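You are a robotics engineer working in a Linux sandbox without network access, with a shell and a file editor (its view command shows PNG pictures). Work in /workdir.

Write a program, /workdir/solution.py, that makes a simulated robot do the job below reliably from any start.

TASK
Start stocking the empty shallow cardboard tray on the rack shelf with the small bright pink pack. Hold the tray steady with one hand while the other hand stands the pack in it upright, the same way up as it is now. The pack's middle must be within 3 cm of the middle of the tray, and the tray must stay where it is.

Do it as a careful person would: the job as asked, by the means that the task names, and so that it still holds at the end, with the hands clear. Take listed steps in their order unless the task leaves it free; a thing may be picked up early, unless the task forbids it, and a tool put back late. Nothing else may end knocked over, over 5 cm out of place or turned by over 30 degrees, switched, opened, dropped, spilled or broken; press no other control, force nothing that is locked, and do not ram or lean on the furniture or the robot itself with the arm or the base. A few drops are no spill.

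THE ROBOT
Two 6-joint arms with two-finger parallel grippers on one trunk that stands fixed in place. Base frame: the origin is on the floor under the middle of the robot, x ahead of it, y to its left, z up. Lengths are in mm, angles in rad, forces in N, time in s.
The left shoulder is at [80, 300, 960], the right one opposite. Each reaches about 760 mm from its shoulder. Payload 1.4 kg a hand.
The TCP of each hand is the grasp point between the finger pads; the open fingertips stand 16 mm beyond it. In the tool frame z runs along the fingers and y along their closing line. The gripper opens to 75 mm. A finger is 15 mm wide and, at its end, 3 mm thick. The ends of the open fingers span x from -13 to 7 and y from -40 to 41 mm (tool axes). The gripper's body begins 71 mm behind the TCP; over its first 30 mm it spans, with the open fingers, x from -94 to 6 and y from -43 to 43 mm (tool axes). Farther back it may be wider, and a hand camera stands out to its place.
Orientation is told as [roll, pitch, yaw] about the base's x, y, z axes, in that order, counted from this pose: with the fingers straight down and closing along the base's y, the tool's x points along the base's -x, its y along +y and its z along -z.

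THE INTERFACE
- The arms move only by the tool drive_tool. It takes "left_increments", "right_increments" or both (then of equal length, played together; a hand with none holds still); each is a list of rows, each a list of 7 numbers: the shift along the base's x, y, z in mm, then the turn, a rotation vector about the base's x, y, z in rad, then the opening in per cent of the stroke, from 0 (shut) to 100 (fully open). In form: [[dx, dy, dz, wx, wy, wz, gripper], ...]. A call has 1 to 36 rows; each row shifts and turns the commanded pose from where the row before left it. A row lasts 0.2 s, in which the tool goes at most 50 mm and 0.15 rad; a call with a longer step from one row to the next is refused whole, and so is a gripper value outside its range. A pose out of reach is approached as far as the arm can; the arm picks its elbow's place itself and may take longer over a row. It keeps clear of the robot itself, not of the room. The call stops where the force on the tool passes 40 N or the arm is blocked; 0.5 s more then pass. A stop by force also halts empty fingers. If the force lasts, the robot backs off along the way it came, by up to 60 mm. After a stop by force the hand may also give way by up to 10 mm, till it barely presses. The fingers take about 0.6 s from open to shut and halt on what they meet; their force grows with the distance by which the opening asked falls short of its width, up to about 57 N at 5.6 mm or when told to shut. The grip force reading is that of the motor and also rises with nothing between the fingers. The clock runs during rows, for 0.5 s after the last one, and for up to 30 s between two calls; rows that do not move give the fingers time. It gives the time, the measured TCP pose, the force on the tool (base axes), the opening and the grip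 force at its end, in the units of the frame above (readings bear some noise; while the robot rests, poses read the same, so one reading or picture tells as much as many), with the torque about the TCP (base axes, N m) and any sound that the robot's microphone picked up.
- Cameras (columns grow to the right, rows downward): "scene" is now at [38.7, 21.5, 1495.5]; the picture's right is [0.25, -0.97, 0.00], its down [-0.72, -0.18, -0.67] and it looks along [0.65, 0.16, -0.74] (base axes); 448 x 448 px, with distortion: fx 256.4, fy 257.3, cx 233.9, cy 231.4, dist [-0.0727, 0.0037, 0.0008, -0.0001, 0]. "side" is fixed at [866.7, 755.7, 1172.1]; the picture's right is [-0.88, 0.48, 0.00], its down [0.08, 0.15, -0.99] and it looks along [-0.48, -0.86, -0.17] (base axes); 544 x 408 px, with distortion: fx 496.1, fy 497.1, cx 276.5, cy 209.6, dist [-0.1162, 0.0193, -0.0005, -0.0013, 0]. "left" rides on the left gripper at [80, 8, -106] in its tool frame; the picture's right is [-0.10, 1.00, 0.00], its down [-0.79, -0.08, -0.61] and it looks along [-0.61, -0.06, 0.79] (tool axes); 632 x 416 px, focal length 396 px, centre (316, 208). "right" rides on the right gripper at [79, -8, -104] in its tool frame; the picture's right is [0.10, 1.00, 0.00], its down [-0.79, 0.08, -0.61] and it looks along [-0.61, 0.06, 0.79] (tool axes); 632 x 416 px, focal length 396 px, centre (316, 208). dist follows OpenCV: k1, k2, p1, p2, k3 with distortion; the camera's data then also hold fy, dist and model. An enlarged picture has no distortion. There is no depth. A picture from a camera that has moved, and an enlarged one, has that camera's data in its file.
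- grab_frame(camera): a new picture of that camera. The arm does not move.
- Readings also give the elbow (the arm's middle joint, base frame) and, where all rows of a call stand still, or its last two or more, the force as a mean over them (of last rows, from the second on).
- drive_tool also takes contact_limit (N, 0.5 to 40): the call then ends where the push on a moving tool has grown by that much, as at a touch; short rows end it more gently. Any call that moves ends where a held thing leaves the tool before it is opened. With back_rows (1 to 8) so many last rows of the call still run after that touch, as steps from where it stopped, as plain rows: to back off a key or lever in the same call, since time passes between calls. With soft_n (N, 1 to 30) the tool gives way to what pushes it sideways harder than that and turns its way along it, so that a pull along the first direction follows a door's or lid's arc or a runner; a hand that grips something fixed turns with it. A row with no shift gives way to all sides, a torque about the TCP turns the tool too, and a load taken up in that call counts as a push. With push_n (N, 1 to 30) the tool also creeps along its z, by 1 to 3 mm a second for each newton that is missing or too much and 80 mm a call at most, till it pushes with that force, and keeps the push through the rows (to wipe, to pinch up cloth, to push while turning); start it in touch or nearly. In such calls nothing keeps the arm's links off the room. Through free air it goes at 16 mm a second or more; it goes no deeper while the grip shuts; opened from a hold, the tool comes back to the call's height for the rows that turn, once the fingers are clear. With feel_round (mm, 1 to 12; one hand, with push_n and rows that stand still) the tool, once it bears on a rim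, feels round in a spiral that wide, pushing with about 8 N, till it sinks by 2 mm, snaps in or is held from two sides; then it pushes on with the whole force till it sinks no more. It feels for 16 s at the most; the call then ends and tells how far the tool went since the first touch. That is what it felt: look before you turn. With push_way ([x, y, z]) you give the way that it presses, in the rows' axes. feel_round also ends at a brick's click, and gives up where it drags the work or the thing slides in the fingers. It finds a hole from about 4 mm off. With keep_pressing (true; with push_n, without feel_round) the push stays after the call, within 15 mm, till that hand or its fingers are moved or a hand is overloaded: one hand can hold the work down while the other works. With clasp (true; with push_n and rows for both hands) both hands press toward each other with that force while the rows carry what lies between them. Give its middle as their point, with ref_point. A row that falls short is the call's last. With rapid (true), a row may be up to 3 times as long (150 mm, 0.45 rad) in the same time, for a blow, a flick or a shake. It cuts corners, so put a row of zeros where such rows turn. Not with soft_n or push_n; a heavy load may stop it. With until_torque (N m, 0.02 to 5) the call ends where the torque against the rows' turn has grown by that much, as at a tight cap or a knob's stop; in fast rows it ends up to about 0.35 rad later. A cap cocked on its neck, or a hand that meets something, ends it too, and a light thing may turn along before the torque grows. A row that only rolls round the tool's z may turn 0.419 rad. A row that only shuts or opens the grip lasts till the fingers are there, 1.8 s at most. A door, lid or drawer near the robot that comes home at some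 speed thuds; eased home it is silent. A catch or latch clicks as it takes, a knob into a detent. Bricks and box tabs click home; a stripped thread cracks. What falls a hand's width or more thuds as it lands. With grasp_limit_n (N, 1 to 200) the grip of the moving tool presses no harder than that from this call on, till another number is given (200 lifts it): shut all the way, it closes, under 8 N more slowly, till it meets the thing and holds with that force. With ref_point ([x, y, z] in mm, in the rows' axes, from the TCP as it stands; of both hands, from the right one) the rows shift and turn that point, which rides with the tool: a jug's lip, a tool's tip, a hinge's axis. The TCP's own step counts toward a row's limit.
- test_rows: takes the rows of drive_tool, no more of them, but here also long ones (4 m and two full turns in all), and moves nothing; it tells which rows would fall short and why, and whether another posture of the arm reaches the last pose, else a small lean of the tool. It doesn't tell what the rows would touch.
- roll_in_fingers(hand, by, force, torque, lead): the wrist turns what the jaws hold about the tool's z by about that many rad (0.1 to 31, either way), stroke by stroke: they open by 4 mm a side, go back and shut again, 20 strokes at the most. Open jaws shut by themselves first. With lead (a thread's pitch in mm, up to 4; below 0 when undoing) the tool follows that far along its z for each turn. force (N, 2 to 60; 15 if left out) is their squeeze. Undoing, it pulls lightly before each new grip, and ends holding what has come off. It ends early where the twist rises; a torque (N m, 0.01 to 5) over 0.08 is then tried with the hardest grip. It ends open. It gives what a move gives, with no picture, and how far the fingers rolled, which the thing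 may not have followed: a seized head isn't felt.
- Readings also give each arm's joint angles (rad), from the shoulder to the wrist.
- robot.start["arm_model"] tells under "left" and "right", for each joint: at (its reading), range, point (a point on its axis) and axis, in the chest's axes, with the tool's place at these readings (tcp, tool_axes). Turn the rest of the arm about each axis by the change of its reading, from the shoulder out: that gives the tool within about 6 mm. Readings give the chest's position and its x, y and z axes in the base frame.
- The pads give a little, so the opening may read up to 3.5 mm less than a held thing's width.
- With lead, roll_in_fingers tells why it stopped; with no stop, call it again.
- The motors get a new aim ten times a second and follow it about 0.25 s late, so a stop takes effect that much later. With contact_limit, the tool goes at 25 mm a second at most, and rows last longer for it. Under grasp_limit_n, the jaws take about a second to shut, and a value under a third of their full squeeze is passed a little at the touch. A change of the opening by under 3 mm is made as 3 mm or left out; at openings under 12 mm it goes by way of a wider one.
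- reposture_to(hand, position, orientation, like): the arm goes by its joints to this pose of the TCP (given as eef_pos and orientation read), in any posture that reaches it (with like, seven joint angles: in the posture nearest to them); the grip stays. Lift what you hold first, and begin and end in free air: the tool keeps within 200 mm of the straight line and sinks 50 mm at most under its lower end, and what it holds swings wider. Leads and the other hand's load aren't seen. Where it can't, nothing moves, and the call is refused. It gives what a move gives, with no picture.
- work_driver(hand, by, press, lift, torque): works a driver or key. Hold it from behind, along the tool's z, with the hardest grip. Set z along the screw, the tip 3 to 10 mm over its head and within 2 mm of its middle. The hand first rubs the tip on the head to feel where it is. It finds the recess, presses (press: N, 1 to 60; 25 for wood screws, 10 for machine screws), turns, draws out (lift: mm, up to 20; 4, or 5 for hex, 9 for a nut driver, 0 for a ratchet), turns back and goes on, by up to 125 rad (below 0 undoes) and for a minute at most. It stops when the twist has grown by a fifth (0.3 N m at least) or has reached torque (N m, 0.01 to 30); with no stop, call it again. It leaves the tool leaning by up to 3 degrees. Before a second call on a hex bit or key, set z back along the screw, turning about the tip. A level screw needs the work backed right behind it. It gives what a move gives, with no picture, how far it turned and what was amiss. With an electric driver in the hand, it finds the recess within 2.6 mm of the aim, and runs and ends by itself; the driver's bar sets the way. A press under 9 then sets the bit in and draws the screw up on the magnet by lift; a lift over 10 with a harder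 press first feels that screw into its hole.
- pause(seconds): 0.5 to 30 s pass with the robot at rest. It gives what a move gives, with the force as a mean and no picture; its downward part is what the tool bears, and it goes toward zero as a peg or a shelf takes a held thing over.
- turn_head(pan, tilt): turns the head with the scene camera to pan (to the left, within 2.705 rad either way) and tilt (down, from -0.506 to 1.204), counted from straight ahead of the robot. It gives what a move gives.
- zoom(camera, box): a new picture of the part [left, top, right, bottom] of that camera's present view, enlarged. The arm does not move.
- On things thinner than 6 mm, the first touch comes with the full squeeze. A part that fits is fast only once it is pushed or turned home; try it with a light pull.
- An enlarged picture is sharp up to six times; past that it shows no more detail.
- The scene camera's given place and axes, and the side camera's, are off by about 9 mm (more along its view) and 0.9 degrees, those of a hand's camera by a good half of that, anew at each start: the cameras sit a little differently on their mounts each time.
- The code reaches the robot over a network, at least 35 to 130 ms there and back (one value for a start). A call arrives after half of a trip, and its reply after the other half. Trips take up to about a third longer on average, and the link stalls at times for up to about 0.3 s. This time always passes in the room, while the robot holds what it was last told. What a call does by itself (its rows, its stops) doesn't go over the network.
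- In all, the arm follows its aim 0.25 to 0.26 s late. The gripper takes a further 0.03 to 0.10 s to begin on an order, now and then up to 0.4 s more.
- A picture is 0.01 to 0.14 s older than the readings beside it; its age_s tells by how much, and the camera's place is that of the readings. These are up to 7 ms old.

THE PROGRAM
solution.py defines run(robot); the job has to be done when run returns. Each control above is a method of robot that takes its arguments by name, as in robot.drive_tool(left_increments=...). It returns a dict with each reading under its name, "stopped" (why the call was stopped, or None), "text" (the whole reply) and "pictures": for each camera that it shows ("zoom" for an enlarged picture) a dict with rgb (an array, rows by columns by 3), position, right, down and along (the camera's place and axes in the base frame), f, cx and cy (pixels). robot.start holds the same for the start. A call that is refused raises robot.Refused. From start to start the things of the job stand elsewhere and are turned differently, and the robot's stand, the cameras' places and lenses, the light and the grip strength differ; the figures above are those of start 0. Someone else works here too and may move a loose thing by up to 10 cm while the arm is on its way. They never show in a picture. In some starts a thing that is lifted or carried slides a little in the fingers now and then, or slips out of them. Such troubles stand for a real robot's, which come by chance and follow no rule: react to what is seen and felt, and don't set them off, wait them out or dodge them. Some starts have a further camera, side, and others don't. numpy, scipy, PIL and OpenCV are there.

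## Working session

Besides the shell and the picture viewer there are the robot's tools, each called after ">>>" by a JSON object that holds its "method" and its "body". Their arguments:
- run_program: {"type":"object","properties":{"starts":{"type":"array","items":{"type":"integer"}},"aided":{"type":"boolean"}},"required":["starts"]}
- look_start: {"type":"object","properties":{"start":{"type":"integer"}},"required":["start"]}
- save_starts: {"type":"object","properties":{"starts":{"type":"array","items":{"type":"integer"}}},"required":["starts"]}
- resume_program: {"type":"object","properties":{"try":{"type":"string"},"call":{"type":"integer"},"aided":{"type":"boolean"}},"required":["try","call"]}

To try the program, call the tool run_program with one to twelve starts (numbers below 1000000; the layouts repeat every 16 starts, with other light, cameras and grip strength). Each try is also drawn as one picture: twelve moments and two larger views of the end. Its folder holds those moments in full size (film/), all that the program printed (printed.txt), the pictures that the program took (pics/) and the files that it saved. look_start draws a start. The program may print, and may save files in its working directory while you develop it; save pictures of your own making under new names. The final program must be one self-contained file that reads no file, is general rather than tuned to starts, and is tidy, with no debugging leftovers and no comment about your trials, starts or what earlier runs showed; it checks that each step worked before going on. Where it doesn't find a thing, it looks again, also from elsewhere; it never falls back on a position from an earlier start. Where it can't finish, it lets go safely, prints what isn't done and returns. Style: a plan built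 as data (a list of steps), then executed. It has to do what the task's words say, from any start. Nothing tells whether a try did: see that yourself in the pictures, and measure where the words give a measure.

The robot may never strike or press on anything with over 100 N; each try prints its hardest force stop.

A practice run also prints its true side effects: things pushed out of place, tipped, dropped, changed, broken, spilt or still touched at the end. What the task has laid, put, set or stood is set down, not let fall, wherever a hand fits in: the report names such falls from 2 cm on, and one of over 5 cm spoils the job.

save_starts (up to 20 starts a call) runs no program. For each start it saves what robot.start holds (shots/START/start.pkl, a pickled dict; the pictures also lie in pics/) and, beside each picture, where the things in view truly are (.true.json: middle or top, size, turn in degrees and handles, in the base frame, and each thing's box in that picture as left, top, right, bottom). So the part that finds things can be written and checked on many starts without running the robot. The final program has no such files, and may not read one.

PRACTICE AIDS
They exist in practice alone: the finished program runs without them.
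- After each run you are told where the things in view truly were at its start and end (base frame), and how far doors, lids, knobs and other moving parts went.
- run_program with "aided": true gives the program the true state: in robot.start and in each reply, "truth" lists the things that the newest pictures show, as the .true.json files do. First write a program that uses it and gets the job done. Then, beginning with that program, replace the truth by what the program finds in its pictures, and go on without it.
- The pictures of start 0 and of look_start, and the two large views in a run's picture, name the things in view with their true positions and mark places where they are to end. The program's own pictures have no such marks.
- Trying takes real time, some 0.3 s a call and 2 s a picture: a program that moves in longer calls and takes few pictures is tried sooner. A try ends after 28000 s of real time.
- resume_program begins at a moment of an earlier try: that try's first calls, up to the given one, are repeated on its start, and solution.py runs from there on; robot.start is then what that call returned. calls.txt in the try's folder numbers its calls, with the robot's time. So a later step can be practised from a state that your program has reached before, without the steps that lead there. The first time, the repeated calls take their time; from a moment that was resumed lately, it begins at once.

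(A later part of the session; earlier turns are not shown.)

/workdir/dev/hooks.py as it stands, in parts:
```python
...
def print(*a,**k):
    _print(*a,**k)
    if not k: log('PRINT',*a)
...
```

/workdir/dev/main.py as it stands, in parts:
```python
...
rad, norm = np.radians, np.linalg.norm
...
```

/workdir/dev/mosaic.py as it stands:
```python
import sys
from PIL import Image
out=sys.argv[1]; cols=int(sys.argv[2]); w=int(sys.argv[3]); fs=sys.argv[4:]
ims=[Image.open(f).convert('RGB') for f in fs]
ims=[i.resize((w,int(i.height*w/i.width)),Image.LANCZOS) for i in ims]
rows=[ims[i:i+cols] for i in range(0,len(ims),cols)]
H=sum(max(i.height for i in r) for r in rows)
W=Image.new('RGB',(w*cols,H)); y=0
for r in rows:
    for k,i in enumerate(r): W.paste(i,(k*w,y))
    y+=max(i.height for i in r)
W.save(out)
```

>>> {"method": "run_program", "body": {"starts": [70000,70033,70066,70099,70132,70165,70198,70231]}}

```text
start 70000: the program ran to its end; ended at 80 s after 57 calls; force stops 0; side effects: none; picture: runs/039_start70000/film.png
truly, at the start (base frame, mm): cardboard tray middle [536.0, 116.0, 887.0], turned -18.0 degrees; liner pack middle [715.0, -93.0, 902.0], turned 1.0 degrees; delivery tray top [536.0, 116.0, 876.0], turned -18.0 degrees; black flask flip lid middle [494.0, -404.0, 532.0], turned to 0.5 degrees (shut 0.0, open 125.0); black flask lock ring middle [463.0, -379.0, 511.0], turned to 0.0 degrees (shut 0.0, open 120.0); black flask button middle [464.0, -380.0, 504.0], slid to -0.0 (shut 0.0, open 3.0); black flask head middle [493.0, -403.0, 504.0], turned -128.0 degrees
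truly, at the end (base frame, mm): cardboard tray middle [536.0, 117.0, 887.0], turned -19.0 degrees; liner pack middle [535.0, 113.0, 907.0]; delivery tray top [536.0, 117.0, 876.0], turned -19.0 degrees
truly, parts that move: black flask flip lid turns from 0 (shut) to 125 (open) degrees: 0.5 at the start, 0.5 to 0.5 on the way, 0.5 at the end; black flask lock ring turns from 0 (shut) to 120 (open) degrees: 0 at the start, 0 to 0 on the way, 0 at the end; black flask button slides from 0 (shut) to 3 (open) mm: -0 at the start, -0 to -0 on the way, -0 at the end
Done: the pack stands upright in the middle of the tray.

start 70033: the program ran to its end; ended at 137 s after 103 calls; force stops 0; side effects: none; picture: runs/039_start70033/film.png
truly, at the start (base frame, mm): cardboard tray middle [515.0, 177.0, 887.0], turned 97.0 degrees; liner pack middle [672.0, -16.0, 902.0], turned 159.0 degrees; delivery tray top [515.0, 177.0, 876.0], turned 97.0 degrees; black flask flip lid middle [494.0, -354.0, 532.0], turned to 0.5 degrees (shut 0.0, open 125.0); black flask lock ring middle [463.0, -329.0, 511.0], turned to 0.0 degrees (shut 0.0, open 120.0); black flask button middle [464.0, -330.0, 504.0], slid to -0.0 (shut 0.0, open 3.0); black flask head middle [493.0, -353.0, 504.0], turned -128.0 degrees; green flask lock ring middle [462.0, -441.0, 507.0], turned to 0.0 degrees (shut 0.0, open 120.0); green flask flip lid middle [492.0, -458.0, 527.0], turned to 0.6 degrees (shut 0.0, open 125.0); green flask button middle [463.0, -441.0, 500.0], slid to -0.0 (shut 0.0, open 3.0)
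truly, at the end (base frame, mm): cardboard tray middle [516.0, 178.0, 887.0], turned 97.0 degrees; liner pack middle [514.0, 172.0, 907.0]; delivery tray top [516.0, 178.0, 876.0], turned 97.0 degrees
truly, parts that move: black flask flip lid turns from 0 (shut) to 125 (open) degrees: 0.5 at the start, 0.5 to 0.5 on the way, 0.5 at the end; black flask lock ring turns from 0 (shut) to 120 (open) degrees: 0 at the start, 0 to 0 on the way, 0 at the end; black flask button slides from 0 (shut) to 3 (open) mm: -0 at the start, -0 to -0 on the way, -0 at the end; green flask lock ring turns from 0 (shut) to 120 (open) degrees: 0 at the start, 0 to 0 on the way, 0 at the end; green flask flip lid turns from 0 (shut) to 125 (open) degrees: 0.6 at the start, 0.6 to 0.6 on the way, 0.6 at the end; green flask button slides from 0 (shut) to 3 (open) mm: -0 at the start, -0 to -0 on the way, -0 at the end
Done: the pack stands upright in the middle of the tray.

start 70066: the program ran to its end; ended at 134 s after 93 calls; force stops 0; side effects: none; picture: runs/039_start70066/film.png
truly, at the start (base frame, mm): cardboard tray middle [432.0, 230.0, 887.0], turned -100.0 degrees; liner pack middle [596.0, 172.0, 902.0], turned -175.0 degrees; delivery tray top [432.0, 230.0, 876.0], turned -100.0 degrees
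truly, at the end (base frame, mm): cardboard tray middle [432.0, 229.0, 887.0], turned -100.0 degrees; liner pack middle [428.0, 234.0, 907.0]; delivery tray top [432.0, 229.0, 876.0], turned -100.0 degrees
truly, parts that move: soap pump slides from 0 (shut) to 13 (open) mm: -0 at the start, -0 to -0 on the way, -0 at the end
Done: the pack stands upright in the middle of the tray.

start 70099: the program ran to its end; ended at 77 s after 50 calls; force stops 0; side effects: none; picture: runs/039_start70099/film.png
truly, at the start (base frame, mm): cardboard tray middle [443.0, 13.0, 887.0], turned 73.0 degrees; liner pack middle [630.0, -51.0, 902.0], turned 144.0 degrees; delivery tray top [443.0, 13.0, 876.0], turned 73.0 degrees; black flask flip lid middle [444.0, -404.0, 532.0], turned to 0.5 degrees (shut 0.0, open 125.0); black flask lock ring middle [413.0, -379.0, 511.0], turned to 0.0 degrees (shut 0.0, open 120.0); black flask button middle [414.0, -380.0, 504.0], slid to -0.0 (shut 0.0, open 3.0); black flask head middle [443.0, -403.0, 504.0], turned -128.0 degrees; green flask flip lid middle [442.0, -508.0, 527.0], turned to 0.6 degrees (shut 0.0, open 125.0); green flask lock ring middle [412.0, -491.0, 507.0], turned to 0.0 degrees (shut 0.0, open 120.0); green flask button middle [413.0, -491.0, 500.0], slid to -0.0 (shut 0.0, open 3.0)
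truly, at the end (base frame, mm): cardboard tray middle [442.0, 12.0, 887.0], turned 73.0 degrees; liner pack middle [448.0, 20.0, 907.0]; delivery tray top [442.0, 12.0, 876.0], turned 73.0 degrees
truly, parts that move: black flask flip lid turns from 0 (shut) to 125 (open) degrees: 0.5 at the start, 0.5 to 0.5 on the way, 0.5 at the end; black flask lock ring turns from 0 (shut) to 120 (open) degrees: 0 at the start, 0 to 0 on the way, 0 at the end; black flask button slides from 0 (shut) to 3 (open) mm: -0 at the start, -0 to -0 on the way, -0 at the end; green flask flip lid turns from 0 (shut) to 125 (open) degrees: 0.6 at the start, 0.6 to 0.6 on the way, 0.6 at the end; green flask lock ring turns from 0 (shut) to 120 (open) degrees: 0 at the start, 0 to 0 on the way, 0 at the end; green flask button slides from 0 (shut) to 3 (open) mm: -0 at the start, -0 to -0 on the way, -0 at the end; soap pump slides from 0 (shut) to 13 (open) mm: -0 at the start, -0 to -0 on the way, -0 at the end
Done: the pack stands upright in the middle of the tray.

start 70132: the program ran to its end; ended at 154 s after 102 calls; force stops 0; side effects: none; picture: runs/039_start70132/film.png
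truly, at the start (base frame, mm): cardboard tray middle [441.0, 58.0, 887.0], turned -174.0 degrees; liner pack middle [669.0, 38.0, 902.0], turned -82.0 degrees; delivery tray top [441.0, 58.0, 876.0], turned -174.0 degrees
truly, at the end (base frame, mm): cardboard tray middle [440.0, 61.0, 887.0], turned -174.0 degrees; liner pack middle [438.0, 55.0, 907.0]; delivery tray top [440.0, 61.0, 876.0], turned -174.0 degrees
Done: the pack stands upright in the middle of the tray.

start 70165: the program ran to its end; ended at 143 s after 96 calls; force stops 0; side effects: none; picture: runs/039_start70165/film.png
truly, at the start (base frame, mm): cardboard tray middle [479.0, 18.0, 887.0], turned 156.0 degrees; liner pack middle [717.0, -39.0, 902.0], turned -9.0 degrees; delivery tray top [479.0, 18.0, 876.0], turned 156.0 degrees; black flask flip lid middle [444.0, -454.0, 532.0], turned to 0.5 degrees (shut 0.0, open 125.0); black flask lock ring middle [413.0, -429.0, 511.0], turned to 0.0 degrees (shut 0.0, open 120.0); black flask button middle [414.0, -430.0, 504.0], slid to -0.0 (shut 0.0, open 3.0); black flask head middle [443.0, -453.0, 504.0], turned -128.0 degrees
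truly, at the end (base frame, mm): cardboard tray middle [479.0, 17.0, 887.0], turned 156.0 degrees; liner pack middle [481.0, 20.0, 907.0]; delivery tray top [479.0, 17.0, 876.0], turned 156.0 degrees
truly, parts that move: black flask flip lid turns from 0 (shut) to 125 (open) degrees: 0.5 at the start, 0.5 to 0.5 on the way, 0.5 at the end; black flask lock ring turns from 0 (shut) to 120 (open) degrees: 0 at the start, 0 to 0 on the way, 0 at the end; black flask button slides from 0 (shut) to 3 (open) mm: -0 at the start, -0 to -0 on the way, -0 at the end; soap pump slides from 0 (shut) to 13 (open) mm: -0 at the start, -0 to -0 on the way, -0 at the end
Done: the pack stands upright in the middle of the tray.

start 70198: the program ran to its end; ended at 135 s after 95 calls; force stops 0; side effects: none; picture: runs/039_start70198/film.png
truly, at the start (base frame, mm): cardboard tray middle [487.0, -61.0, 887.0], turned -90.0 degrees; liner pack middle [653.0, -79.0, 902.0], turned 82.0 degrees; delivery tray top [487.0, -61.0, 876.0], turned -90.0 degrees; black flask flip lid middle [444.0, -454.0, 532.0], turned to 0.5 degrees (shut 0.0, open 125.0); black flask lock ring middle [413.0, -429.0, 511.0], turned to 0.0 degrees (shut 0.0, open 120.0); black flask button middle [414.0, -430.0, 504.0], slid to -0.0 (shut 0.0, open 3.0); black flask head middle [443.0, -453.0, 504.0], turned -128.0 degrees
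truly, at the end (base frame, mm): cardboard tray middle [487.0, -59.0, 887.0], turned -90.0 degrees; liner pack middle [488.0, -64.0, 907.0]; delivery tray top [487.0, -59.0, 876.0], turned -90.0 degrees
truly, parts that move: black flask flip lid turns from 0 (shut) to 125 (open) degrees: 0.5 at the start, 0.5 to 0.5 on the way, 0.5 at the end; black flask lock ring turns from 0 (shut) to 120 (open) degrees: 0 at the start, 0 to 0 on the way, 0 at the end; black flask button slides from 0 (shut) to 3 (open) mm: -0 at the start, -0 to -0 on the way, -0 at the end; soap pump slides from 0 (shut) to 13 (open) mm: -0 at the start, -0 to -0 on the way, -0 at the end
Done: the pack stands upright in the middle of the tray.

start 70231: the program ran to its end; ended at 87 s after 61 calls; force stops 0; side effects: none; picture: runs/039_start70231/film.png
truly, at the start (base frame, mm): cardboard tray middle [454.0, 7.0, 887.0], turned -87.0 degrees; liner pack middle [593.0, 15.0, 902.0], turned -178.0 degrees; delivery tray top [454.0, 7.0, 876.0], turned -87.0 degrees; black flask flip lid middle [444.0, -404.0, 532.0], turned to 0.5 degrees (shut 0.0, open 125.0); black flask lock ring middle [413.0, -379.0, 511.0], turned to 0.0 degrees (shut 0.0, open 120.0); black flask button middle [414.0, -380.0, 504.0], slid to -0.0 (shut 0.0, open 3.0); black flask head middle [443.0, -403.0, 504.0], turned -128.0 degrees; green flask flip lid middle [442.0, -508.0, 527.0], turned to 0.6 degrees (shut 0.0, open 125.0); green flask lock ring middle [412.0, -491.0, 507.0], turned to 0.0 degrees (shut 0.0, open 120.0); green flask button middle [413.0, -491.0, 500.0], slid to -0.0 (shut 0.0, open 3.0)
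truly, at the end (base frame, mm): cardboard tray middle [453.0, 7.0, 887.0], turned -87.0 degrees; liner pack middle [447.0, 12.0, 907.0]; delivery tray top [453.0, 7.0, 876.0], turned -87.0 degrees
truly, parts that move: black flask flip lid turns from 0 (shut) to 125 (open) degrees: 0.5 at the start, 0.5 to 0.5 on the way, 0.5 at the end; black flask lock ring turns from 0 (shut) to 120 (open) degrees: 0 at the start, 0 to 0 on the way, 0 at the end; black flask button slides from 0 (shut) to 3 (open) mm: -0 at the start, -0 to -0 on the way, -0 at the end; green flask flip lid turns from 0 (shut) to 125 (open) degrees: 0.6 at the start, 0.6 to 0.6 on the way, 0.6 at the end; green flask lock ring turns from 0 (shut) to 120 (open) degrees: 0 at the start, 0 to 0 on the way, 0 at the end; green flask button slides from 0 (shut) to 3 (open) mm: -0 at the start, -0 to -0 on the way, -0 at the end; soap pump slides from 0 (shut) to 13 (open) mm: -0 at the start, -0 to -0 on the way, -0 at the end
Done: the pack stands upright in the middle of the tray.
```

```bash
cd /workdir; cmp dev/main.py solution.py && echo "solution.py = main.py"; grep -nE "open\(|truth|pickle|import os|#.*(start|run|trial)" solution.py; cat runs/03[89]_start*/printed.txt | sort | uniq -c
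F=""; for d in runs/038_start* runs/039_start*; do F="$F $(ls $d/pics/*_zoom.png | tail -1)"; done
python dev/mosaic.py /tmp/m.png 6 210 $F $(ls runs/039_start70231/pics/*_zoom.png | sed -n 2p)
python - <<'E'
import numpy as np
R=[((432,230),(434,228),(427,232)),((473,201),(474,201),(464,195)),((443,21),(442,20),(437,26)),((452,12),(452,12),(447,13)),((530,66),(531,66),(538,59)),((485,31),(485,31),(482,30)),((525,88),(525,88),(526,85)),((425,-175),(424,-175),(419,-175)),((450,-3),(450,-4),(447,1)),((536,116),(536,117),(535,113)),((515,177),(516,178),(514,172)),((432,230),(432,229),(428,234)),((443,13),(442,12),(448,20)),((441,58),(440,61),(438,55)),((479,18),(479,17),(481,20)),((487,-61),(487,-59),(488,-64)),((454,7),(453,7),(447,12))]
R=np.array(R,float); print('tray moved',np.linalg.norm(R[:,1]-R[:,0],axis=1).max().round(1),'pack off',np.sort(np.linalg.norm(R[:,2]-R[:,1],axis=1)).round(1))
E
```

```text
solution.py = main.py
     17 Done: the pack stands upright in the middle of the tray.
tray moved 3.2 pack off [ 3.2  3.2  3.6  4.1  5.   5.1  5.1  5.8  6.3  6.3  6.4  7.8  7.8  8.1
  9.9 10.  11.7]
```

View /tmp/m.png

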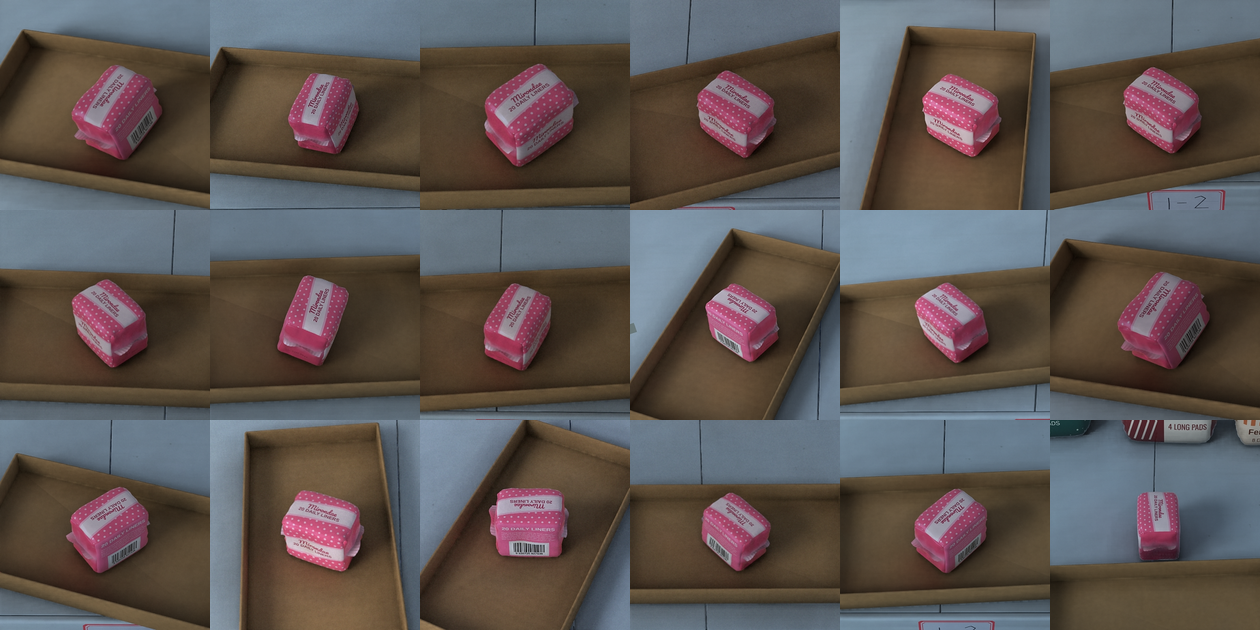

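View /workdir/runs/039_start70231/film.png

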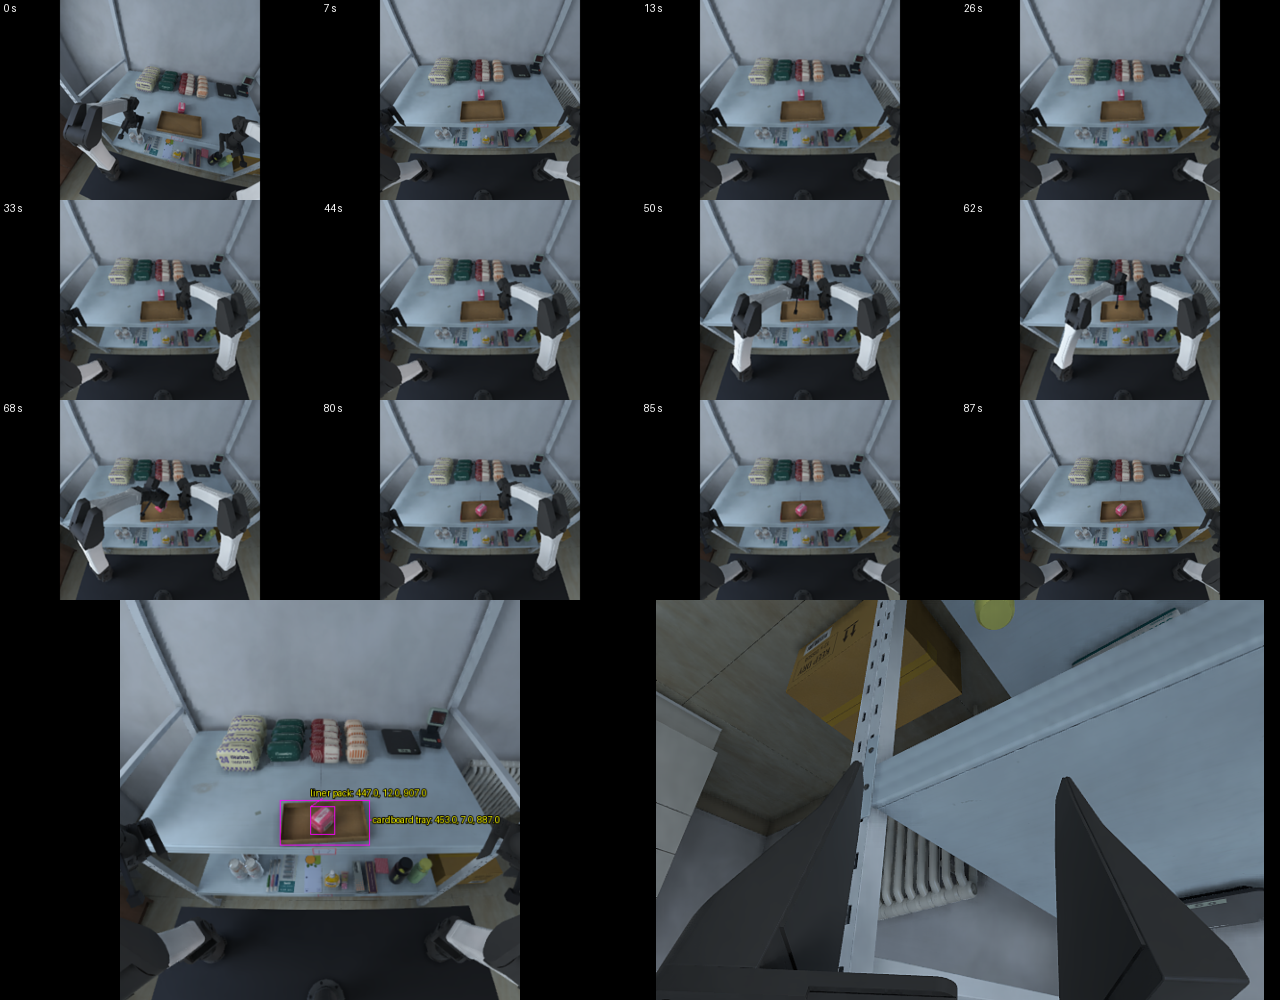

